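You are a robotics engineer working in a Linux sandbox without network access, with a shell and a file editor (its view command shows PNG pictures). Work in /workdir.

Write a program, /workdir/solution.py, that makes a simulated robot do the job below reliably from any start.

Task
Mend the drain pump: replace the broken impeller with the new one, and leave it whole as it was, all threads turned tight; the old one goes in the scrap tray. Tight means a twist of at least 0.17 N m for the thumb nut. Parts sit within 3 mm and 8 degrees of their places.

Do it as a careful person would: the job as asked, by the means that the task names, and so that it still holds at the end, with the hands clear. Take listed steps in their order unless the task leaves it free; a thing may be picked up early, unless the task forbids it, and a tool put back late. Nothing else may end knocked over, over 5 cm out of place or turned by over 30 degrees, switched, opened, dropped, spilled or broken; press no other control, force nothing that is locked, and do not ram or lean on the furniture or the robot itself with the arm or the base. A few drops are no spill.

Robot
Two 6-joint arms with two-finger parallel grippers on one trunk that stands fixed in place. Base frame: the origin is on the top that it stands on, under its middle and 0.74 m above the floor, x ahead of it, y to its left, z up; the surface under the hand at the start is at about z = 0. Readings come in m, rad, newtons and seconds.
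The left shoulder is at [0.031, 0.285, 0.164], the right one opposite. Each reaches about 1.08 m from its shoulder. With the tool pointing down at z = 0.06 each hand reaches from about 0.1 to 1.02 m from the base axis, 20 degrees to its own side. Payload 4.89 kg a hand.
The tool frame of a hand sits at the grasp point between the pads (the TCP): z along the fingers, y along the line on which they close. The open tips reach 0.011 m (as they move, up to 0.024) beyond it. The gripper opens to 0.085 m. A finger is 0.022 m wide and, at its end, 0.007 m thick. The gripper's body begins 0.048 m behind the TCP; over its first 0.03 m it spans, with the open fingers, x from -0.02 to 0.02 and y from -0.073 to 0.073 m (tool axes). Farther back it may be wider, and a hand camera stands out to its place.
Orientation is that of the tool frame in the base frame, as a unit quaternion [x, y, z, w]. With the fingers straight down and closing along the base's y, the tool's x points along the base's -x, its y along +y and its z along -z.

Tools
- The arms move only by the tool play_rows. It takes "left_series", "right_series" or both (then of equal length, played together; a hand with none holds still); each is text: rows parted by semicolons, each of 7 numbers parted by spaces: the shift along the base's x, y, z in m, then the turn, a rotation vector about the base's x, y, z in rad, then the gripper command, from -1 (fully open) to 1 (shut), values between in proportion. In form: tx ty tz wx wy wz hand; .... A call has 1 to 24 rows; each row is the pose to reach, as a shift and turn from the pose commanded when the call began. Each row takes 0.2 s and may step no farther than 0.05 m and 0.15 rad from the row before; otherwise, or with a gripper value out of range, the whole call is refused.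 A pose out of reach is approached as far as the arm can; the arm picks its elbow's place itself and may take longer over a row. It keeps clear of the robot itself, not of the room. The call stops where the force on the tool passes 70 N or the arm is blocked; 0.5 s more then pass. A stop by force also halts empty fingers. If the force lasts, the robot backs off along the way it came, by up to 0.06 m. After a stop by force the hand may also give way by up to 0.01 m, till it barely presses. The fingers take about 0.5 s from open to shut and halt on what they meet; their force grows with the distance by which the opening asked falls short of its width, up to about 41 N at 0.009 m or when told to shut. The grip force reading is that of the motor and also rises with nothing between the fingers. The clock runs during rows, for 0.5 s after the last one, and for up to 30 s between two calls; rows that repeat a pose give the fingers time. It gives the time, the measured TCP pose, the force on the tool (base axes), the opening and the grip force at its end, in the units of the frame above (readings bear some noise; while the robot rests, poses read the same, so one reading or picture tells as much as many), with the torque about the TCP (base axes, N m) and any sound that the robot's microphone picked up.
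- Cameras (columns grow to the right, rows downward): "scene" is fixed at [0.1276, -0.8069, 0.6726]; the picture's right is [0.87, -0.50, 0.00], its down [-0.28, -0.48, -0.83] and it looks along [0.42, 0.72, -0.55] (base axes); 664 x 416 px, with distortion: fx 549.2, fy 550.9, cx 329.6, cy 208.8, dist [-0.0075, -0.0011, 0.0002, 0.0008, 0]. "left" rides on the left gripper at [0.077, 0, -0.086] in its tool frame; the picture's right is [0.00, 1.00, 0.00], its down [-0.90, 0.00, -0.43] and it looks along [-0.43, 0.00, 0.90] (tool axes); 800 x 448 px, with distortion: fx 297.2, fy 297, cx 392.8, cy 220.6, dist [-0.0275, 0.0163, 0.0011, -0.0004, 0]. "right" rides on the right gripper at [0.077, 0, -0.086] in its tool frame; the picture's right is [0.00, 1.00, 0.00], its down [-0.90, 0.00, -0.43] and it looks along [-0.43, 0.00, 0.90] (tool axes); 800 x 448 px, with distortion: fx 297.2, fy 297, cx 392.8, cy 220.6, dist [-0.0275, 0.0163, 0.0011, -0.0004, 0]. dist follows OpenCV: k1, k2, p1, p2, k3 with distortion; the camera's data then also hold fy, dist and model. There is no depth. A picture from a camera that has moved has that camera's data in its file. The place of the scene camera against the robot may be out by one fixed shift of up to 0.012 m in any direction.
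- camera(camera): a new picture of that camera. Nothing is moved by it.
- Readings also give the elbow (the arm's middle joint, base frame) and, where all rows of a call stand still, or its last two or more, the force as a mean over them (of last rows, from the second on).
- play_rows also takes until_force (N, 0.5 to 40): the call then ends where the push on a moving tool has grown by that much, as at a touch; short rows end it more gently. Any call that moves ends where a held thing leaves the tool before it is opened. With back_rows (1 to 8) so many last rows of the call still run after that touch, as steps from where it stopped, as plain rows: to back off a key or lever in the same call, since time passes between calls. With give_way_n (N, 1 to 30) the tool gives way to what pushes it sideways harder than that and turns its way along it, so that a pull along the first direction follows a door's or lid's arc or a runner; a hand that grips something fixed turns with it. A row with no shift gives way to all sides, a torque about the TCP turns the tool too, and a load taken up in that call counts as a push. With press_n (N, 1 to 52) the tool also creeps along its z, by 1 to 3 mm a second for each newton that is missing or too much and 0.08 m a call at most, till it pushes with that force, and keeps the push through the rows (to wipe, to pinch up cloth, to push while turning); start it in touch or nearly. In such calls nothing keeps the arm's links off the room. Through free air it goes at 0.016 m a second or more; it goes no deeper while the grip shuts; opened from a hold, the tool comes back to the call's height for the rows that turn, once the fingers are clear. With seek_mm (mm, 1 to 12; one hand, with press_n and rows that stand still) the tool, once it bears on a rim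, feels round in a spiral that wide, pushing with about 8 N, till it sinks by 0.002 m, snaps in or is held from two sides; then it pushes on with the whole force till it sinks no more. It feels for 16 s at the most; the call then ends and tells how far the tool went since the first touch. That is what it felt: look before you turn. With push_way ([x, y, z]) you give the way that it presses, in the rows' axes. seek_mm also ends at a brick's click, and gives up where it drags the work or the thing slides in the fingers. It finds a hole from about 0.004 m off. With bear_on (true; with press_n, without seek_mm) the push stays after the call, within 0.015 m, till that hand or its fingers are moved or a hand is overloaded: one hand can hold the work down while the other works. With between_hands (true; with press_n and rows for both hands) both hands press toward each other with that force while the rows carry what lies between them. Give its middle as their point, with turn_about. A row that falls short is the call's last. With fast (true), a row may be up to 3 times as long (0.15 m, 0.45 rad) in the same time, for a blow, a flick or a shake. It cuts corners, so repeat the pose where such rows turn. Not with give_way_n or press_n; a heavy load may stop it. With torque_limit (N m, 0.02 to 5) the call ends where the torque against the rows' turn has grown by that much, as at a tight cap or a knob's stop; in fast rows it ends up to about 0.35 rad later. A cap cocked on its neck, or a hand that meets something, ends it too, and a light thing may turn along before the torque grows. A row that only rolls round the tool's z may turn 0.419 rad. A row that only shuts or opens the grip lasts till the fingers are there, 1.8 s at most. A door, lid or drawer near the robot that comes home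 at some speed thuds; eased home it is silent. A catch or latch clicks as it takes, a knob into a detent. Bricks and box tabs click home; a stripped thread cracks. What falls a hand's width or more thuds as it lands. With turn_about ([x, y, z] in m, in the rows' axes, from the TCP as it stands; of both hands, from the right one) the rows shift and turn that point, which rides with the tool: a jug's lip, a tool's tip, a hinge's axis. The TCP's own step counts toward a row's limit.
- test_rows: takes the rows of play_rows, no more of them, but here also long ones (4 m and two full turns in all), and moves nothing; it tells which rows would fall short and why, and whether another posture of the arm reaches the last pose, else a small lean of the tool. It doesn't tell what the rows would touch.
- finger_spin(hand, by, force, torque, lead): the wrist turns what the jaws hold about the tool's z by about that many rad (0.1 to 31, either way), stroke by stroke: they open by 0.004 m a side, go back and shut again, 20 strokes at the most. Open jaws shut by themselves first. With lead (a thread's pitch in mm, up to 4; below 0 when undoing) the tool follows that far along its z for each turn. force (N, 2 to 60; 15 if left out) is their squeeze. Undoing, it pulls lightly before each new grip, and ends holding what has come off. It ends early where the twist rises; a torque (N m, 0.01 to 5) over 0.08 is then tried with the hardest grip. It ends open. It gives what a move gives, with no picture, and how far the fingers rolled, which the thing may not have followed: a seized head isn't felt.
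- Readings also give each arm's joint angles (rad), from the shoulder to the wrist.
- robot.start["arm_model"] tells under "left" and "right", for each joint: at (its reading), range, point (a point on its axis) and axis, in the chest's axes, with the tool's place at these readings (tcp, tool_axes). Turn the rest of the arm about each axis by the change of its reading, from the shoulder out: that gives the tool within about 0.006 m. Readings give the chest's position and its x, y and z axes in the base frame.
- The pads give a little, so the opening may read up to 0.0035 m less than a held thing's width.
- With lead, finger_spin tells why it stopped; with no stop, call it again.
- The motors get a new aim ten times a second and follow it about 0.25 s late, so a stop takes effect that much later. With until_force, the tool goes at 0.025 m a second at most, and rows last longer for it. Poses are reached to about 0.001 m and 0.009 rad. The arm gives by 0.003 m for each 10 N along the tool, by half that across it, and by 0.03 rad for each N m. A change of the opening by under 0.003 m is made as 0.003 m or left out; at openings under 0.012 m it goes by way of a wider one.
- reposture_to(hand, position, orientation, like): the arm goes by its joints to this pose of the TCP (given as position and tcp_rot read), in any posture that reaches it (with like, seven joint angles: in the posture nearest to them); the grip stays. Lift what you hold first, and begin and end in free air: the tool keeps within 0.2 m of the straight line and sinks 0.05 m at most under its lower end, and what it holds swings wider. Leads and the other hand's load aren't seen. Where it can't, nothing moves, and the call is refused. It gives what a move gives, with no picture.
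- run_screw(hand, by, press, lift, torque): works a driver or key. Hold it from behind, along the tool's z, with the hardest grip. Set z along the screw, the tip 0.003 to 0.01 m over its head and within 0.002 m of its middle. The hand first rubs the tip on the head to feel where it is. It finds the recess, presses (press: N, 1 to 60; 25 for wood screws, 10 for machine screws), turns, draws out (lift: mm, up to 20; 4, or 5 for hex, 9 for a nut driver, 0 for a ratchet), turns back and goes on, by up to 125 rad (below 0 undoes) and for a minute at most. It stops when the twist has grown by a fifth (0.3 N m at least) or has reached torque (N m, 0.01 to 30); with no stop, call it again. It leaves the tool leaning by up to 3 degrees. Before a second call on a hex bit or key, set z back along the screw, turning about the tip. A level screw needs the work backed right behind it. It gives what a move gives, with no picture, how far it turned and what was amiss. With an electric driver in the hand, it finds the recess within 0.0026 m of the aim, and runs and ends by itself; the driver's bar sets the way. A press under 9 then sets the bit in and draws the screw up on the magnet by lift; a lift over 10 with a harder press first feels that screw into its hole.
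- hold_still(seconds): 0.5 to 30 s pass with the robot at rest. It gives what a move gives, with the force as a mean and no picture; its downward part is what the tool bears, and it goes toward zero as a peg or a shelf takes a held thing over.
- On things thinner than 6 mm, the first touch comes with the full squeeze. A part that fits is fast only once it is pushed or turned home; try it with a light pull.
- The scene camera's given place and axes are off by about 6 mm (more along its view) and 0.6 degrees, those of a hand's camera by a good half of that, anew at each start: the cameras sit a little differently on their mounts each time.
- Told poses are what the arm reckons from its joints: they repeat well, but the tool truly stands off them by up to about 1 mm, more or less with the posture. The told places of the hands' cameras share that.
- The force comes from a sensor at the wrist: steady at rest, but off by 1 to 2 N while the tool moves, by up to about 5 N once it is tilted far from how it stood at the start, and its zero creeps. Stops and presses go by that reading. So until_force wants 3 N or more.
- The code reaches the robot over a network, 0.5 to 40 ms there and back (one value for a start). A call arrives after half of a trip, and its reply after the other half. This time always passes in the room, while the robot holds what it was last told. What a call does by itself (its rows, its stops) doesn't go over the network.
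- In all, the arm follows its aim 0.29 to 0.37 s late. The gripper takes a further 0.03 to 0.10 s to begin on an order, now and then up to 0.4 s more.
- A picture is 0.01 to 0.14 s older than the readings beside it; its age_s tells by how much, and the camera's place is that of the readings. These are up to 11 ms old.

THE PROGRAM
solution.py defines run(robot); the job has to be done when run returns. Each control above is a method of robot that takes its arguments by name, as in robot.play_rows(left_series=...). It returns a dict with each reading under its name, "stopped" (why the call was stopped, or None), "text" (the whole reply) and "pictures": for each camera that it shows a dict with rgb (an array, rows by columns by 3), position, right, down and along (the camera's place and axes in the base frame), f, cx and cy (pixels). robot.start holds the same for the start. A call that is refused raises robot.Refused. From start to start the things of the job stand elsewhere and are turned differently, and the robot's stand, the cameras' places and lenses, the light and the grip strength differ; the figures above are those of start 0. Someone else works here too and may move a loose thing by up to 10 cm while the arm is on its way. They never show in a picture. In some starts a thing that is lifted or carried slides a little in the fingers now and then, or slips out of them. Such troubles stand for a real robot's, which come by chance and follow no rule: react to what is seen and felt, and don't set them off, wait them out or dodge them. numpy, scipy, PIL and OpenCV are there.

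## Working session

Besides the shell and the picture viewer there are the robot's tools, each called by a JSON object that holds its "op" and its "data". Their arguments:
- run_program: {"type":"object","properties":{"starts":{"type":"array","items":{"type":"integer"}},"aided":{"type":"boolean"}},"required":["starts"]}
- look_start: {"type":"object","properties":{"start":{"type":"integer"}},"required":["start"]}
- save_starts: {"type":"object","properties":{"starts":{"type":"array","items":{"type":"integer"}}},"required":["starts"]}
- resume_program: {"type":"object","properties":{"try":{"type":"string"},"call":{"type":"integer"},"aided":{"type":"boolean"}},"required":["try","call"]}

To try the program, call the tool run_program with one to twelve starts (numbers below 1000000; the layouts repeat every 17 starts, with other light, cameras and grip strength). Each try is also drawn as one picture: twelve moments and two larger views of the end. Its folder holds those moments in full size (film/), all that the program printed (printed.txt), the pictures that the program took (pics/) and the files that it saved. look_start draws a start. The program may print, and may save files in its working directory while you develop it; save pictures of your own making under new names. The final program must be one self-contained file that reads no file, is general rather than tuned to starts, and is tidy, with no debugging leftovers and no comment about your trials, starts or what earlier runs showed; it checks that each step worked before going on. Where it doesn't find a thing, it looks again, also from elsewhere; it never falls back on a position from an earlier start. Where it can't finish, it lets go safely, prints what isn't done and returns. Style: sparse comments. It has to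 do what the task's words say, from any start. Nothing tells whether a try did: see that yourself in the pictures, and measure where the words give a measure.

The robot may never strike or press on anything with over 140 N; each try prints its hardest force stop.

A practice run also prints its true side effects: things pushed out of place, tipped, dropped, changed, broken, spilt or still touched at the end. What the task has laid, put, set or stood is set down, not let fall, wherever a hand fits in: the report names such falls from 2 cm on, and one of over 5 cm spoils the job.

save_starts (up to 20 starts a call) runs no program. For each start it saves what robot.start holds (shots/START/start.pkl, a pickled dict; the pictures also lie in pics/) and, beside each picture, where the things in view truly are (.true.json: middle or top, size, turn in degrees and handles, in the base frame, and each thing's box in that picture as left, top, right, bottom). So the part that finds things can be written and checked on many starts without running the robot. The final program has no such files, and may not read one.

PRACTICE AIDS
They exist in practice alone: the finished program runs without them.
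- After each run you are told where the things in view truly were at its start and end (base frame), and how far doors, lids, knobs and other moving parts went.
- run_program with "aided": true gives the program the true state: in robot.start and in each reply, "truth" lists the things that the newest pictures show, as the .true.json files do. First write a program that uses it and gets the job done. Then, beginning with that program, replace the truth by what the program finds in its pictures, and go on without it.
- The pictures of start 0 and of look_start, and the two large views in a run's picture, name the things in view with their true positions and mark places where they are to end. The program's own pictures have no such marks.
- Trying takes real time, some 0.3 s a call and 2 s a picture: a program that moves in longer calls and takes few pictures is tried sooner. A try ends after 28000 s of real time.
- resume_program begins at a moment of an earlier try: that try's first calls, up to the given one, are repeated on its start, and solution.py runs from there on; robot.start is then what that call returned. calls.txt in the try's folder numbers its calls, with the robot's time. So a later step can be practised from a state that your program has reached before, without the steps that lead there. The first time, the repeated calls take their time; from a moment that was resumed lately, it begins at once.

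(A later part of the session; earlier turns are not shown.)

View /tmp/a.png

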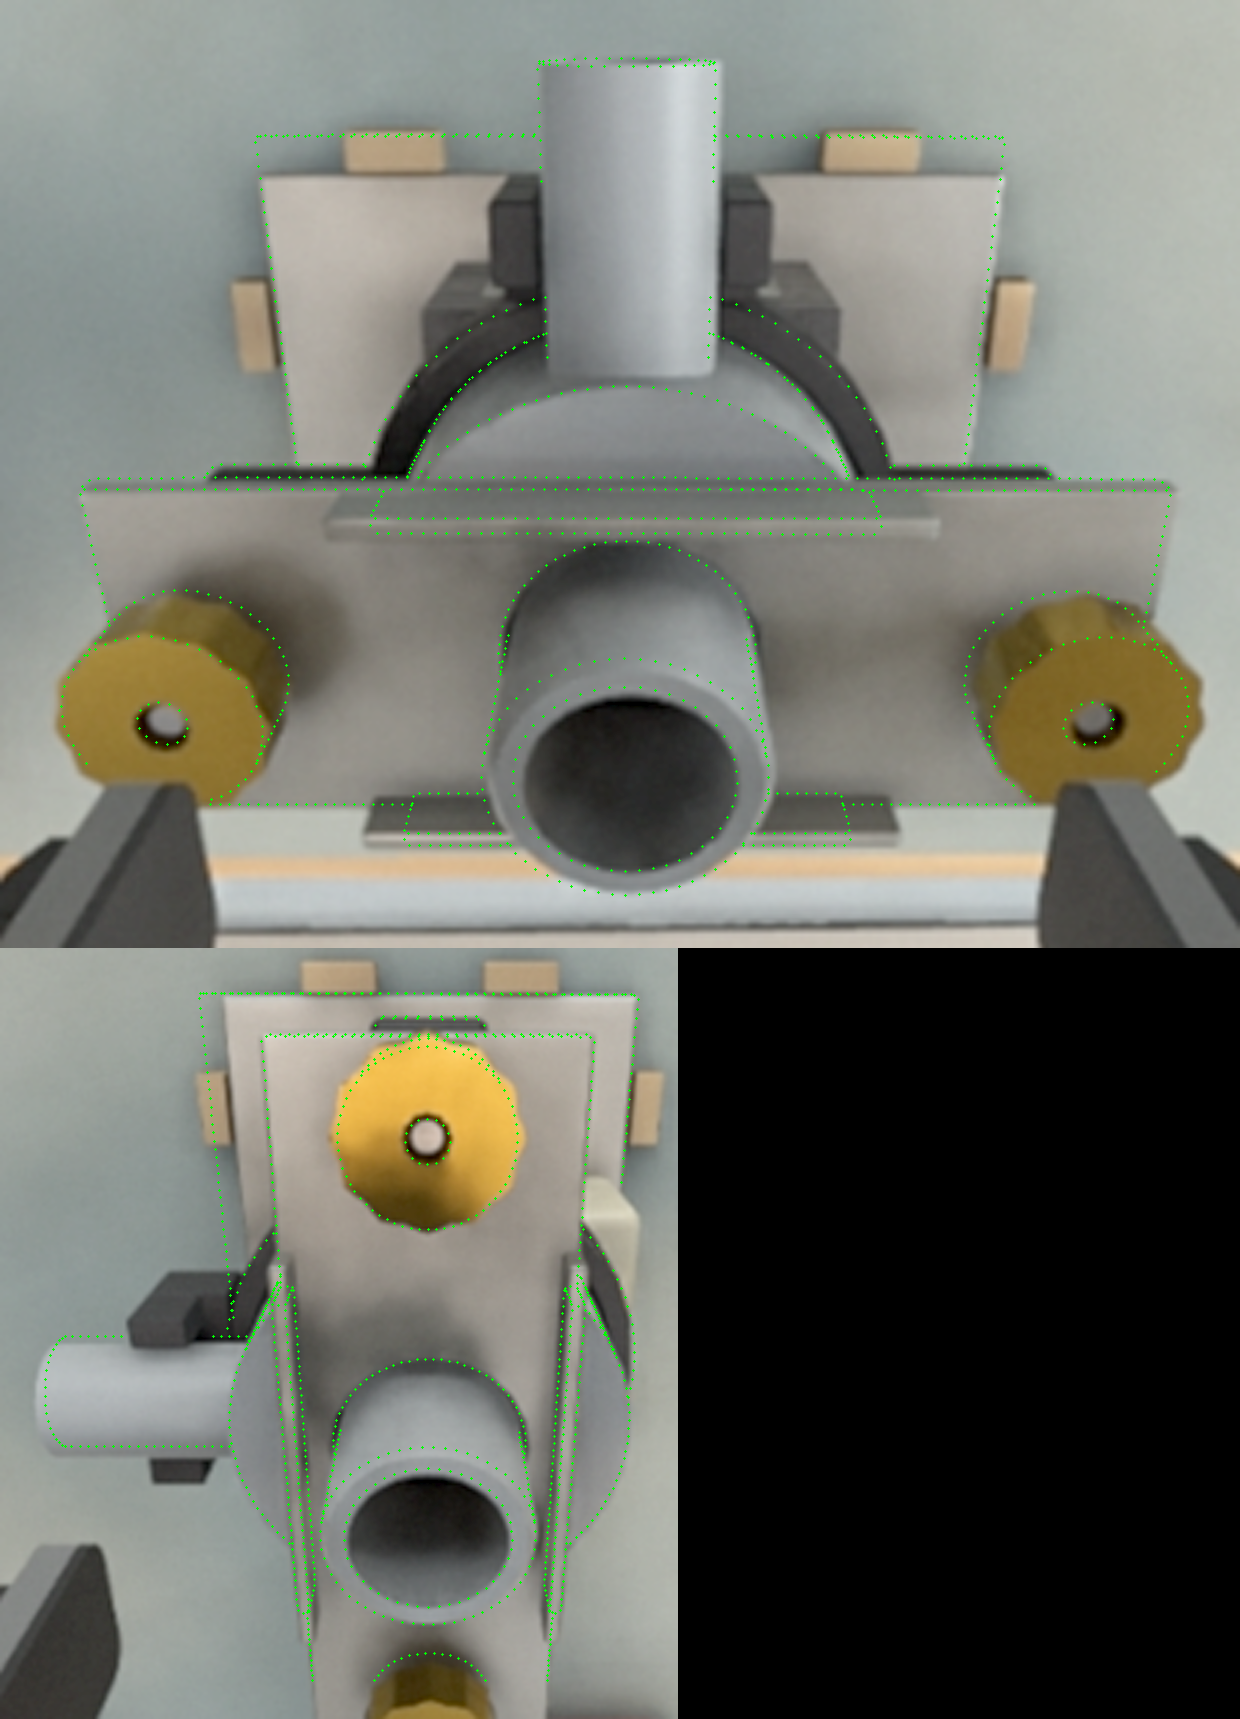

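```bash
cd /workdir; ls; ls dev src runs; cat src/a_head.py src/b_shapes.py src/c_vision.py
```

```text
dev
pics
runs
shots
solution.py
src
start0
dev:
e1.py
e10.py
e11.py
e12.py
e2.py
e3.py
e4.py
e5.py
e6.py
e7.py
e8.py
e9.py
lib.py
mont.py
mount0.npy
t1.py
vt.py

runs:
002_start0
003_start0
004_start0
005_start0
006_start0
007_start0
008_start0
009_start0
010_start0
011_start0
012_start0
013_start0
014_start1
014_start2

src:
a_head.py
b_shapes.py
c_vision.py
"""Replace the impeller of the drain pump.

The right hand does the work and finds everything with its own camera, by fitting
solid models of the parts to the edges in its pictures. The left hand holds the motor
down while the old impeller is pulled.
"""
import cv2
import numpy as np
from scipy import ndimage
from scipy.optimize import least_squares
from scipy.spatial.transform import Rotation

PI = np.pi
MM = 0.001
UP = np.array([0.0, 0.0, 1.0])


def turn_z(angle):
    return Rotation.from_rotvec([0, 0, angle]).as_matrix()


def wrap(angle, period=2 * PI):
    return (angle + period / 2) % period - period / 2


def unit(v):
    return v / np.maximum(np.linalg.norm(v, axis=-1, keepdims=True), 1e-12)


class Pose:
    def __init__(self, p=(0, 0, 0), R=None):
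        self.p = np.array(p, float)
        self.R = np.eye(3) if R is None else np.array(R, float)

    def __call__(self, points):
        return np.asarray(points, float) @ self.R.T + self.p

    def __matmul__(self, other):
        return Pose(self(other.p), self.R @ other.R)

    def inverse(self):
        return Pose(-self.p @ self.R, self.R.T)

    def raised(self, dz):
        return Pose(self.p + dz * UP, self.R)

    @property
    def yaw(self):
        return np.arctan2(-self.R[0, 1], self.R[1, 1])

    @property
    def tilt(self):
        return np.arccos(np.clip(self.R[2, 2], -1, 1))


def upright(x, y, z, yaw=0.0):
    return Pose((x, y, z), turn_z(yaw))


# ---------------------------------------------------------------- solid models (sizes in mm)

def line_samples(a, b, step):
    length = np.linalg.norm(b - a)
    n = max(1, int(length / step))
    share = (np.arange(n)[:, None] + 0.5) / n
    return a + share * (b - a), np.tile((b - a) / length, (n, 1))


def slab(start, way, low, high):
    way = np.where(np.abs(way) < 1e-12, 1e-12, way)
    a, b = (low - start) / way, (high - start) / way
    return np.minimum(a, b), np.maximum(a, b)


class Box:
    def __init__(self, x, y, z, drawn=True):
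        self.low, self.high = np.sort(np.array([x, y, z], float).T, axis=0) * MM
        self.drawn = drawn

    def edges(self, eye, step):
        for axis in range(3):
            j, k = (axis + 1) % 3, (axis + 2) % 3
            for u in (self.low[j], self.high[j]):
                for v in (self.low[k], self.high[k]):
                    a, b = self.low.copy(), self.high.copy()
                    a[j], a[k] = b[j], b[k] = u, v
                    yield line_samples(a, b, step)

    def span(self, start, way):
        enter, leave = slab(start, way, self.low, self.high)
        return enter.max(axis=1), leave.min(axis=1)


class Ring:
    """A circle on a face, such as the mouth of a hole."""

    def __init__(self, radius, level, at=(0, 0), axis=2):
        self.radius, self.levels, self.drawn = radius * MM, [level * MM], True
        self.frame = np.roll(np.eye(3), -(axis + 1), axis=0)
        self.at = np.array(at) * MM

    def edges(self, eye, step):
        n = max(14, int(2 * PI * self.radius / step))
        angle = 2 * PI * np.arange(n) / n
        c, s = np.cos(angle), np.sin(angle)
        for level in self.levels:
            points = np.c_[self.at + self.radius * np.c_[c, s], np.full(n, level)]
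            yield points @ self.frame, np.c_[-s, c, np.zeros(n)] @ self.frame

    def span(self, start, way):
        return np.ones(len(start)), np.zeros(len(start))


class Cylinder(Ring):
    def __init__(self, radius, levels, at=(0, 0), axis=2, drawn=True):
        super().__init__(radius, 0, at, axis)
        self.levels, self.drawn = [level * MM for level in levels], drawn

    def edges(self, eye, step):
        yield from super().edges(eye, step)
        offset = (self.frame @ eye)[:2] - self.at
        distance = np.linalg.norm(offset)
        if distance > 1.5 * self.radius:
            for side in (-1, 1):
                angle = np.arctan2(offset[1], offset[0]) + side * np.arccos(self.radius / distance)
                spot = self.at + self.radius * np.array([np.cos(angle), np.sin(angle)])
                yield line_samples(*(np.r_[spot, level] @ self.frame for level in self.levels), step)

    def span(self, start, way):
        start, way = start @ self.frame.T, way @ self.frame.T
        offset = start[:, :2] - self.at
        a = np.maximum((way[:, :2] ** 2).sum(axis=1), 1e-12)
        b = (offset * way[:, :2]).sum(axis=1)
        root = np.sqrt(np.maximum(b * b - a * ((offset ** 2).sum(axis=1) - self.radius ** 2), 0))
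        enter, leave = slab(start[:, 2], way[:, 2], *self.levels)
        return np.maximum(enter, (-b - root) / a), np.minimum(leave, (-b + root) / a)


class Model:
    def __init__(self, *solids):
        self.solids = solids

    def hides(self, points, eye):
        way = unit(eye - points)
        reach = np.linalg.norm(eye - points, axis=1)
        hidden = np.zeros(len(points), bool)
        for solid in self.solids:
            enter, leave = solid.span(points, way)
            hidden |= np.minimum(leave, reach) - np.maximum(enter, 0) > 0.5 * MM
        return hidden

    def edges(self, eye, step):
        pieces = [e for solid in self.solids if solid.drawn for e in solid.edges(eye, step)]
        points, tangents = (np.concatenate(column) for column in zip(*pieces))
        seen = ~self.hides(points, eye)
        return points[seen], tangents[seen]


SIDES = (-1, 1)
STUD_Y = 56
NUT = Model(Cylinder(7, (0, 4)), Cylinder(12, (4, 16)), Ring(3, 16), Ring(3, 0))
PLATE = Model(Box((-24, 24), (-68, 68), (0, 4)), Ring(17, 4), Ring(17, 0),
              *(Box((22 * s, 24 * s), (-30, 30), (4, 13)) for s in SIDES),
              *(Ring(3.5, z, (0, STUD_Y * s)) for s in SIDES for z in (0, 4)))
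HOUSING = Model(Cylinder(36, (0, 34)), Cylinder(16, (34, 66)), Ring(12.5, 66),
                Cylinder(11, (-72, -34), (0, 16), axis=0))
IMPELLER = Model(Cylinder(7.5, (0, 26)), Box((-21, 21), (-1.5, 1.5), (0, 15)),
                 Box((-1.5, 1.5), (-21, 21), (0, 15)))
MOTOR = Model(Box((-56, 50), (-70, 70), (0, 3)), Box((-30, 30), (-30, 30), (3, 52), drawn=False),
              Box((30, 48), (-25, 25), (8, 46), drawn=False),
              Cylinder(42.5, (52, 62), drawn=False), Ring(42.5, 68), Ring(31, 62), Ring(36, 62),
              Box((-10, 10), (-68, 68), (54, 62)), Box((-58, -44), (-16, 16), (54, 80), drawn=False),
              *(Cylinder(5.5, (62, 94), (0, STUD_Y * s), drawn=False) for s in SIDES),
              *(Cylinder(2.5, (94, 114), (0, STUD_Y * s)) for s in SIDES))


def finger_reach(gap):
    """How far the fingertips stand beyond the tool point at this opening."""
    return np.sqrt(0.0575 ** 2 - (gap / 2 - 0.0055) ** 2) - 0.033


def gripper_model(gap):
    inner, tip = gap / 2 / MM - 0.4, finger_reach(gap) / MM + 1
    solids = [Box((-40, 40), (-45, 45), (-140, -46))]
    for s in SIDES:
        solids += [Box((-12, 12), (inner * s, (inner + 9) * s), (-60, tip)),
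                   Box((-15, 15), ((inner + 2) * s, (inner + 17) * s), (-60, tip - 16)),
                   Box((-20, 20), (min(inner, 14) * s, 76 * s), (-80, tip - 46))]
    return Model(*solids)


# ---------------------------------------------------------------- pictures

class View:
    """One picture of the hand camera, with the tool's pose and opening when it was taken."""

    def __init__(self, picture, tool, gap, mount):
        self.told = Pose(picture["position"], np.array([picture[k] for k in ("right", "down", "along")]).T)
        self.remount(mount)
        self.focal = np.array([picture["f"], picture.get("fy", picture["f"])])
        self.centre = np.array([picture["cx"], picture["cy"]])
        self.dist = np.array(picture.get("dist", np.zeros(5)), float)
        self.rgb = cv2.GaussianBlur(picture["rgb"].astype(np.float32), (0, 0), 0.7)
        self.tone = np.log(self.rgb + 25)
        self.tool, self.gripper = tool, (gripper_model(gap), tool)

    def remount(self, mount):
        self.camera = self.told @ Pose(mount[:3], Rotation.from_rotvec(mount[3:]).as_matrix())

    def project(self, points):
        q = (points - self.camera.p) @ self.camera.R
        depth = np.maximum(q[..., 2], 1e-3)
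        x, y = np.clip(q[..., 0] / depth, -3, 3), np.clip(q[..., 1] / depth, -3, 3)
        k1, k2, p1, p2, k3 = self.dist
        r2 = x * x + y * y
        radial = 1 + r2 * (k1 + r2 * (k2 + r2 * k3))
        return self.centre + self.focal * np.stack([x * radial + 2 * p1 * x * y + p2 * (r2 + 2 * x * x),
                                                    y * radial + p1 * (r2 + 2 * y * y) + 2 * p2 * x * y], -1)

    def shows(self, points, blockers=()):
        pixels = self.project(points)
        seen = ((pixels > 3) & (pixels < np.array(self.rgb.shape[1::-1]) - 4)).all(axis=1)
        for model, pose in (self.gripper, *blockers):
            back = pose.inverse()
            seen &= ~model.hides(back(points), back(self.camera.p))
        return seen

    def sample(self, image, pixels):
        grid = np.asarray(pixels, np.float32)
        grid = grid if grid.ndim == 3 else grid[None]
        values = cv2.remap(image, grid[..., 0], grid[..., 1], cv2.INTER_LINEAR, borderMode=cv2.BORDER_REPLICATE)
        return values if np.ndim(pixels) == 3 else values[0]

    def outline(self, model, pose, blockers=(), spacing=3.0):
        """The model's edges that this picture should show: own points, pixels and normals."""
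        step = spacing * np.linalg.norm(pose.p - self.camera.p) / self.focal[0]
        points, tangents = model.edges(pose.inverse()(self.camera.p), step)
        pixels = self.project(pose(points))
        along = self.project(pose(points + step * tangents)) - pixels
        keep = self.shows(pose(points), blockers) & (np.linalg.norm(along, axis=1) > 0.25 * spacing)
        return points[keep], pixels[keep], unit(along[keep])[:, ::-1] * [1, -1]

    def edge_offsets(self, pixels, normals, reach):
        """Distance along each normal to the likeliest edge, and that edge's strength (0 to 1)."""
        steps = np.arange(-reach - 1, reach + 1.01, 0.5)
        line = pixels[:, None] + steps[None, :, None] * normals[:, None]
        beside = normals[:, None, ::-1] * [1, -1]
        profile = sum(self.sample(self.tone, line + k * beside) for k in (-1, 0, 1)) / 3
        slope = np.sqrt(((profile[:, 2:] - profile[:, :-2]) ** 2).mean(axis=2))
        before, here, after = slope[:, :-2], slope[:, 1:-1], slope[:, 2:]
        steps = steps[2:-2]
        strength = np.where((here >= before) & (here > after), here ** 2 / (here ** 2 + 0.03 ** 2), 0)
        best = np.argmax(strength * np.exp(-0.7 * (steps / reach) ** 2), axis=1)
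        pick = np.arange(len(best)), best
        bend = np.minimum(before[pick] - 2 * here[pick] + after[pick], -1e-9)
        return steps[best] + np.clip(0.25 * (before[pick] - after[pick]) / bend, -0.25, 0.25), strength[pick]

    def support(self, model, pose, blockers=()):
        """The share of the model's visible edges that the picture bears out."""
        _, pixels, normals = self.outline(model, pose, blockers)
        if len(pixels) < 12:
            return 0.0
        offsets, strength = self.edge_offsets(pixels, normals, 2.0)
        return float(np.mean(strength * np.exp(-(offsets / 1.2) ** 2)))


def fit(views, model, pose, freedom, blockers=(), reaches=(6, 4, 3, 2, 2), axes=None):
    """Move the pose onto the pictures' edges.

    freedom: the expected error for shifts along and turns about the axes (0 holds one fixed).
    """
    freedom = np.array(freedom, float)
    axes = np.eye(3) if axes is None else axes
    start, change = pose, np.zeros(6)

    def moved(c):
        c = c * freedom
        return Pose(start.p + axes @ c[:3], Rotation.from_rotvec(axes @ c[3:]).as_matrix() @ start.R)

    for reach in reaches:
        rows, wanted, weights = [], [], []
        for view in views:
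            points, pixels, normals = view.outline(model, pose, blockers)
            if len(points) < 8:
                continue
            offsets, strength = view.edge_offsets(pixels, normals, reach)
            rows.append(np.stack([((view.project(moved(change + 0.01 * e)(points)) - pixels) * normals).sum(axis=1)
                                  for e in np.eye(6)], axis=1) / 0.01)
            wanted.append(offsets)
            weights.append(strength)
        if not rows:
            break
        rows, wanted, weights = np.concatenate(rows), np.concatenate(wanted), np.concatenate(weights)
        step = np.zeros(6)
        for _ in range(5):
            w = weights / (1 + ((wanted - rows @ step) / (0.3 * reach)) ** 2) ** 2
            step = np.linalg.solve(rows.T @ (w[:, None] * rows) + np.eye(6), rows.T @ (w * wanted) - change)
        change = change + step
        pose = moved(change)
    return pose
```

```bash
cd /workdir; cat dev/lib.py dev/vt.py dev/t1.py dev/e11.py dev/e5.py dev/mont.py
```

```text
import numpy as np, cv2, pickle
from scipy.spatial.transform import Rotation as Rot

def down(yaw=0.0, pitch=0.0):
    return Rot.from_euler('z', yaw) * Rot.from_euler('y', -pitch) * Rot.from_quat([0, 1, 0, 0])

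def grip_cmd(gap):
    return float(np.clip(1 - 2 * gap / 0.085, -1, 1))

class Arm:
    def __init__(s, robot, side):
        s.r, s.side = robot, side
        s.last = robot.start
        s.pitch = 0.0
        s.sync()
        s.regrip()
    def regrip(s):
        s.g = 1.0 if s.get('finger_force') > 5 else grip_cmd(s.get('finger_gap'))
    def get(s, k): return np.array(s.last[s.side + '_' + k])
    def myaw(s):
        q = s.get('joint angles'); est = (q[0] - q[6]) * (1 if s.side == 'right' else -1)
        y = Rot.from_quat(s.get('tcp_rot')).apply([0, 1, 0]); a = np.arctan2(-y[0], y[1])
        return a + 2 * np.pi * np.round((est - a) / (2 * np.pi))
    def sync(s):
        s.p = s.get('position').astype(float); s.R = Rot.from_quat(s.get('tcp_rot')); s.yaw = s.myaw()
    def note(s, tag):
        l = s.last
        z = Rot.from_quat(s.get('tcp_rot')).apply([0, 0, 1])
        print(f"[{l['time_s']:.1f}] {tag}: p={s.get('position')} yaw={np.degrees(s.myaw()):.1f} tilt={np.degrees(z[:2]).round(1)} F={s.get('ft_force')} M={s.get('moment')} gap={s.get('finger_gap')} gf={s.get('finger_force')}" + (' STOP ' + l['stopped'][:90] if l['stopped'] else ''))
    def move(s, p=None, yaw=None, g=None, pitch=None, step=0.04, astep=0.14, hold=0, tag='move', quiet=False, **kw):
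        p = s.p if p is None else np.array(p, float)
        yaw = s.yaw if yaw is None else yaw
        pitch = s.pitch if pitch is None else pitch
        if g is not None: s.g = g
        while True:
            d = p - s.p
            n = max(1, int(np.ceil(max(np.linalg.norm(d) / step, np.hypot(yaw - s.yaw, pitch - s.pitch) / astep) - 1e-9)))
            m = min(n, 20 - hold)
            ks = list(range(1, m + 1)) + ([m] * hold if m == n else [])
            Rk = lambda k: down(s.yaw + (yaw - s.yaw) * k / n, s.pitch + (pitch - s.pitch) * k / n)
            rows = ';'.join(' '.join(f'{v:.5f}' for v in [*(d * k / n), *(Rk(k) * s.R.inv()).as_rotvec(), s.g]) for k in ks)
            s.last = s.r.play_rows(**{s.side + '_series': rows}, **kw)
            if s.last['stopped'] or kw:
                s.sync(); break
            s.p, s.R, s.yaw, s.pitch = s.p + d * m / n, Rk(m), s.yaw + (yaw - s.yaw) * m / n, s.pitch + (pitch - s.pitch) * m / n
            if m == n: break
        if not quiet: s.note(tag)
        if kw: s.extra()
        elif np.linalg.norm(s.get('position') - s.p) > 0.02: s.extra(); raise RuntimeError('short')
        return s.last
    def extra(s):
        std = ('time_s', 'left_', 'right_', 'chest', 'left joints', 'right joints')
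        print('    >>', [(k, v) for k, v in s.last.items() if not k.startswith(std + ('text', 'pictures', 'truth'))])
    def settle(s, p=None, yaw=None, n=3):
        p = s.p.copy() if p is None else np.array(p, float); yaw = s.yaw if yaw is None else yaw
        for i in range(n):
            s.sync()
            if np.linalg.norm(s.p - p) < 0.0002 and (s.R * down(yaw, s.pitch).inv()).magnitude() < 0.004: break
            s.move(p, yaw, hold=1, tag='settle')
    def snap(s, name, cam=None):
        r = s.r.camera(camera=cam or s.side)
        pic = r['pictures'][cam or s.side]
        pickle.dump(dict(pic=pic, p=s.get('position'), q=s.get('tcp_rot'), truth=r.get('truth')), open(name + '.pkl', 'wb'))
        cv2.imwrite('s_' + name + '.png', pic['rgb'][..., ::-1])
        return r
    def call(s, name, **kw):
        s.last = getattr(s.r, name)(**kw); s.sync(); s.regrip(); s.note(name + str(kw)); s.extra()
        return s.last
    def truth(s, cam='scene', names=None):
        r = s.r.camera(camera=cam)
        for t in r.get('truth', []):
            if 'centre' in t and (names is None or any(n in t['name'] for n in names)): print('    T', t['name'], t['centre'], t.get('yaw'), t.get('tilt'))
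        return r.get('truth')

def put(A, xy, z, gap, yaw=None, high=0.19):
    A.move([xy[0], xy[1], high], yaw)
    A.move([xy[0], xy[1], z + 0.008])
    A.move([xy[0], xy[1], z - 0.004], step=0.002, until_force=4, tag='touch')
    A.move(g=grip_cmd(gap), hold=2)
    A.move([xy[0], xy[1], high])
import sys, pickle, glob
for f in sorted(glob.glob('/workdir/src/[a-d]_*.py')): exec(compile(open(f).read(), f, 'exec'))
def load(f, mount=np.zeros(6), gap=0.085):
    d = pickle.load(open(f, 'rb'))
    v = View(d['pic'], Pose(d['p'], Rotation.from_quat(d['q']).as_matrix()), d.get('gap', gap), mount); v.raw = d['pic']['rgb']; v.d = d
    return v
def draw(v, items, sc=5, box=None, pad=14, blockers=()):
    allp = []
    for m, p in items:
        others = [(a, b) for a, b in items if a is not m or b is not p] + list(blockers)
        allp.append(v.outline(m, p, others, spacing=2.5)[1])
    P = np.concatenate(allp)
    if box is None: box = (*np.maximum(P.min(0) - pad, 0).astype(int), *np.minimum(P.max(0) + pad, v.raw.shape[1::-1]).astype(int))
    l, t, r, b = box
    im = cv2.resize(v.raw[t:b, l:r], None, fx=sc, fy=sc, interpolation=cv2.INTER_CUBIC)
    im = (255 * (im / 255.) ** 0.7).astype(np.uint8)
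    for q in P: cv2.circle(im, tuple(np.round((q - [l, t] + 0.5) * sc - 0.5).astype(int)), 1, (0, 255, 0), -1)
    return im
def sheet(ims, out, width=1600):
    rows, cur, w = [], [], 0
    for i in ims:
        if w + i.shape[1] > width and cur: rows.append(cur); cur, w = [], 0
        cur.append(i); w += i.shape[1]
    rows.append(cur)
    W = max(sum(i.shape[1] for i in r) for r in rows)
    R = []
    for r in rows:
        h = max(i.shape[0] for i in r)
        x = np.concatenate([np.pad(i, ((0, h - i.shape[0]), (0, 0), (0, 0))) for i in r], 1)
        R.append(np.pad(x, ((0, 0), (0, W - x.shape[1]), (0, 0))))
    cv2.imwrite(out, np.concatenate(R)[..., ::-1])
exec(open('/workdir/dev/vt.py').read())
vs = [load(f'/workdir/runs/002_start0/{n}.pkl') for n in ('over', 'leaf', 'p0', 'p90', 'pm90')]
TOP = Model(Ring(12, 16), Ring(3, 16))
nuts = [upright(0.394, y, 0.109) for y in (-0.126, -0.014)]
obs = []
for v in vs:
    for k, n in enumerate(nuts):
        best = max((fit([v], NUT, Pose(n.p + [dx, dy, 0]), [.004, .004, 0, 0, 0, 0]) for dx in (-.003, 0, .003) for dy in (-.003, 0, .003)), key=lambda p: v.support(NUT, p))
        print(k, (best.p - n.p).round(4), round(v.support(NUT, best), 2))
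        obs.append((v, k, v.project(best([0, 0, 0.016]))))
def res(x):
    r = []
    for v, k, uv in obs:
        v.remount(x[:6]); r += list(v.project(np.r_[x[6 + 2 * k:8 + 2 * k], 0.125]) - uv)
    return np.r_[r, x[:3] / 0.004 * .3, x[3:6] / 0.007 * .3]
s = least_squares(res, np.r_[np.zeros(6), 0.394, -0.126, 0.394, -0.014], x_scale=0.001)
print(s.x.round(5), res(s.x).round(2)); np.save('/workdir/dev/mount0.npy', s.x[:6])
P = lambda z: upright(0.394, -0.07, z)
items = [(NUT, nuts[0]), (NUT, nuts[1]), (PLATE, P(0.105)), (HOUSING, P(0.071)), (MOTOR, P(0.009))]
sheet([draw(vs[2], items, 4), draw(vs[4], items, 3)], '/tmp/a.png', 1900)
def rows(A, poses, **kw):
    txt = []
    for p, yaw, g in poses:
        w = np.array([0, 0, yaw - A.yaw])
        txt.append(' '.join(f'{v:.5f}' for v in [*(p - A.p), *w, g]))
    A.last = A.r.play_rows(right_series=';'.join(txt), **kw)
    if A.last['stopped']: A.sync()
    else: A.p, A.yaw, A.g = poses[-1]; A.R = down(A.yaw)

def turn(A, ang, rate=0.41, **kw):
    n = int(np.ceil(abs(ang) / rate))
    rows(A, [(A.p - [0, 0, ang * k / n / 2 / np.pi * 0.001], A.yaw - ang * k / n, 1.0) for k in range(1, n + 1)], **kw)
    A.note('turn')

def regrip(A, yaw):
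    n = int(np.ceil(abs(yaw - A.yaw) / 0.41)); o = grip_cmd(0.034)
    rows(A, [(A.p, A.yaw, o)] * 2 + [(A.p, A.yaw + (yaw - A.yaw) * k / n, o) for k in range(1, n + 1)] + [(A.p, yaw, o)] * 2 + [(A.p, yaw, 1.0)])
    A.note('  regrip')

def creep(A, goal, n=20, d=0.03):
    for i in range(n):
        rows(A, [(A.p, A.yaw - d, 1.0)] * 2)
        print('   creep', round(np.degrees(A.yaw), 1), round(np.degrees(A.myaw()), 1), A.get('moment'), A.get('ft_force'), A.last['stopped'], [k for k in A.last if 'sound' in k or 'hear' in k])
        if A.get('moment')[2] > goal: break

def run(robot):
    A = Arm(robot, 'right')
    A.move([0.394, -0.126, A.p[2] - 0.0005], 0)
    turn(A, np.pi * 2 / 3); tot = np.pi * 2 / 3
    for i in range(6):
        regrip(A, np.pi); turn(A, np.pi * 5 / 3, torque_limit=0.15); tot += np.pi * 5 / 3
    regrip(A, np.pi / 2); turn(A, np.pi, rate=0.2, torque_limit=0.08)
    A.truth('right', ['nut', 'motor', 'plate'])
    A.move(g=grip_cmd(0.036), hold=1)
    A.move(A.p + [0, 0, 0.04])
    A.move([0.261, -0.26, 0.2], 0, g=grip_cmd(0.04))
    A.move([0.261, -0.26, 0.0365]); A.move(g=1, hold=4)
    A.move([0.261, -0.26, 0.18]); A.move([0.394, -0.014, 0.18], 0); A.move([0.394, -0.014, 0.158])
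    A.move([0.394, -0.014, 0.135], step=0.002, until_force=4); A.truth('right', ['nut', 'motor'])
    A.move([0.394, -0.014, A.p[2] - 0.0005], 0)
    turn(A, np.pi * 2 / 3)
    for i in range(6):
        regrip(A, np.pi); turn(A, np.pi * 5 / 3, torque_limit=0.15)
    regrip(A, np.pi); turn(A, np.pi, rate=0.2, torque_limit=0.08)
    A.truth('right', ['nut', 'motor', 'plate'])
    for i in range(4):
        turn(A, 0.9, rate=0.04, torque_limit=0.05)
        if A.last['stopped']: break
    A.truth('right', ['nut', 'motor', 'plate'])
    creep(A, 0.3, 30)
    A.truth('right', ['nut', 'motor', 'plate'])
    A.move(g=grip_cmd(0.036), hold=1)
    z = A.p[2]
    A.move([0.394, -0.014, 0.175]); A.move([0.394, -0.126, 0.175], np.pi / 2); A.move([0.394, -0.126, z]); A.move(g=1, hold=1)
    creep(A, 1.2, 45)
    A.truth('right', ['nut', 'motor', 'plate'])
    print(A.last['text'].split('chest axes')[1])
def run(robot):
    A, L = Arm(robot, 'right'), Arm(robot, 'left')
    A.move([0.394, -0.07, 0.2], np.pi/2, g=grip_cmd(0.028))
    A.move([0.394, -0.13, 0.2])
    t = 0.85
    R = down(-np.pi/2, t); z = R.apply([0, 0, 1]); x = R.apply([1, 0, 0])
    corner = np.array([0.394, -0.07 + 0.022, 0.079])
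    tcp = corner - 0.019 * z - 0.011 * x
    print(tcp)
    L.last = A.last
    L.move([0.394, 0.25, 0.25], -np.pi/2, g=grip_cmd(0.064))
    L.move([0.394, 0.10, 0.2], pitch=t)
    L.move(tcp - 0.08 * z + [0, 0, 0.015]); L.snap('l0'); A.snap('r0')
    L.move(tcp + [0, 0, 0.015], step=0.01); L.snap('l1'); A.snap('r1')
    L.move(tcp + [0, 0, -0.012], step=0.003, until_force=5, tag='touch')
    L.snap('l2'); A.snap('r2')
    L.move(hold=8, press_n=30, push_way=[0, 0, -1], bear_on=True, tag='press')
    L.snap('l3'); A.truth('right', ['motor', 'imp'])
    A.move([0.394, -0.07, 0.16])
    A.move([0.394, -0.07, 0.1145], step=0.01, until_force=8); A.snap('r3'); A.snap('sc', 'scene')
    A.move(g=1, hold=4); L.last = A.last; L.note('L')
    for i in range(14):
        A.move(A.p + [0, 0, 0.0015], hold=1); L.last = A.last; L.note('   L')
        if i % 3 == 2: A.truth('right', ['broken', 'motor'])
    L.snap('l4'); A.snap('r4')
import sys
from PIL import Image
# usage: mont.py out cols scale file[:l,t,r,b] ...
out,cols,sc=sys.argv[1],int(sys.argv[2]),float(sys.argv[3])
ims=[]
for a in sys.argv[4:]:
    f,*c=a.split(':'); im=Image.open(f).convert('RGB')
    if c: im=im.crop(tuple(int(v) for v in c[0].split(',')))
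    ims.append(im.resize((int(im.width*sc),int(im.height*sc)),Image.BICUBIC))
w=max(i.width for i in ims);h=max(i.height for i in ims)
W=Image.new('RGB',(w*cols,h*((len(ims)+cols-1)//cols)))
for k,i in enumerate(ims): W.paste(i,(w*(k%cols),h*(k//cols)))
W.save(out)
```

```bash
cd /workdir; ls runs/002_start0 runs/005_start0 runs/006_start0 runs/008_start0 runs/010_start0 | grep -v '^$' | tr '\n' ' '; python dev/mont.py /tmp/a.png 2 1 runs/002_start0/s_over.png runs/002_start0/s_p0.png runs/002_start0/s_p90.png runs/002_start0/s_side.png runs/005_start0/s_open.png runs/005_start0/s_open2.png; cat shots/0/pics/*right.true.json | head -c 2500
```

```text
runs/002_start0: calls.txt film film.png imp.pkl imp2.pkl leaf.pkl leaf2.pkl leaf3.pkl over.pkl p0.pkl p90.pkl pics pm90.pkl printed.txt side.pkl solution.py runs/005_start0: calls.txt film film.png housegrip.pkl houselift.pkl houseput.pkl nonuts.pkl nonuts90.pkl noplate.pkl open.pkl open2.pkl pics plategrip.pkl platelift.pkl plateput.pkl printed.txt s_housegrip.png s_houselift.png s_houseput.png s_nonuts.png s_nonuts90.png s_noplate.png s_open.png s_open2.png s_plategrip.png s_platelift.png s_plateput.png solution.py runs/006_start0: calls.txt film film.png grip.pkl lift.pkl newgrip.pkl newlift.pkl newover.pkl newpre.pkl pics printed.txt s_grip.png s_lift.png s_newgrip.png s_newlift.png s_newover.png s_newpre.png s_shaft.png s_shaft2.png s_shaft3.png s_tray.png shaft.pkl shaft2.pkl shaft3.pkl solution.py tray.pkl runs/008_start0: calls.txt film film.png l0.pkl l1.pkl newgrip.pkl newlift.pkl newover.pkl newpre.pkl pics printed.txt s_l0.png s_l1.png s_newgrip.png s_newlift.png s_newover.png s_newpre.png s_shaft.png s_shaft2.png s_shaft3.png s_t1.png s_tray.png shaft.pkl shaft2.pkl shaft3.pkl solution.py t1.pkl tray.pkl runs/010_start0: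 calls.txt film film.png h0.pkl h1.pkl h2.pkl n0.pkl n1.pkl n2.pkl p0.pkl p1.pkl p2.pkl pics printed.txt s_h0.png s_h1.png s_h2.png s_n0.png s_n1.png s_n2.png s_p0.png s_p1.png s_p2.png s_seated.png seated.pkl solution.py {"time_s": 0.0, "things": [{"name": "pump housing", "centre": [0.376, -0.07, 0.104], "size": [0.072, 0.108, 0.066], "yaw": -90.0, "tilt": 0, "foot_top_z": [0.071, 0.137], "box": [704, -13, 798, 14]}, {"name": "clamp plate", "centre": [0.394, -0.07, 0.111], "size": [0.136, 0.048, 0.013], "yaw": -90.0, "tilt": 0, "foot_top_z": [0.105, 0.118], "box": [694, -17, 819, -7]}, {"name": "new impeller", "centre": [0.389, 0.116, 0.022], "size": [0.042, 0.042, 0.026], "yaw": -21.0, "tilt": 0, "foot_top_z": [0.009, 0.035]}, {"name": "thumb nut", "centre": [0.394, -0.014, 0.117], "size": [0.025, 0.025, 0.016], "yaw": -90.0, "tilt": 0, "foot_top_z": [0.109, 0.125]}, {"name": "thumb nut", "centre": [0.394, -0.126, 0.117], "size": [0.025, 0.025, 0.016], "yaw": -90.0, "tilt": 0, "foot_top_z": [0.109, 0.125]}, {"name": "scrap tray", "top": [0.434, -0.29, 0.013], "size": [0.104, 0.084], "yaw": -90.0}, {"name": "pump leaflet", "centre": [0.631, -0.095, 0.133], "size": [0.42, 0.193, 0.265], "yaw": -89.0, "tilt": 0, "foot_top_z": [0.0, 0.265], "box": [469, 104, 810, 313]}, {"name": "pump motor", "centre": [0.391, -0.07, 0.066], "size": [0.14, 0.106, 0.114], "yaw": -90.0, "tilt": 0, "foot_top_z": [0.009, 0.123], "box": [616, -12, 758, 38]}, {"name": "pump board", "centre": [0.364, -0.07, 0.009], "size": [0.78, 0.3, 0.017], "yaw": -90.0, "tilt": 0, "foot_top_z": [0.0, 0.017], "box": [378, -17, 819, 93]}, {"name": "scrap tray", "centre": [0.434, -0.29, 0.022], "size": [0.11, 0.09, 0.025], "yaw": -90.0, "tilt": 0, "foot_top_z": [0.009, 0.034], "box": [463, -7, 563, 66]}]}Traceback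 (most recent call last):
  File "/workdir/dev/mont.py", line 7, in <module>
    f,*c=a.split(':'); im=Image.open(f).convert('RGB')
                          ~~~~~~~~~~^^^
    fp = builtins.open(filename, "rb")
FileNotFoundError: [Errno 2] No such file or directory: 'runs/002_start0/s_over.png'
```

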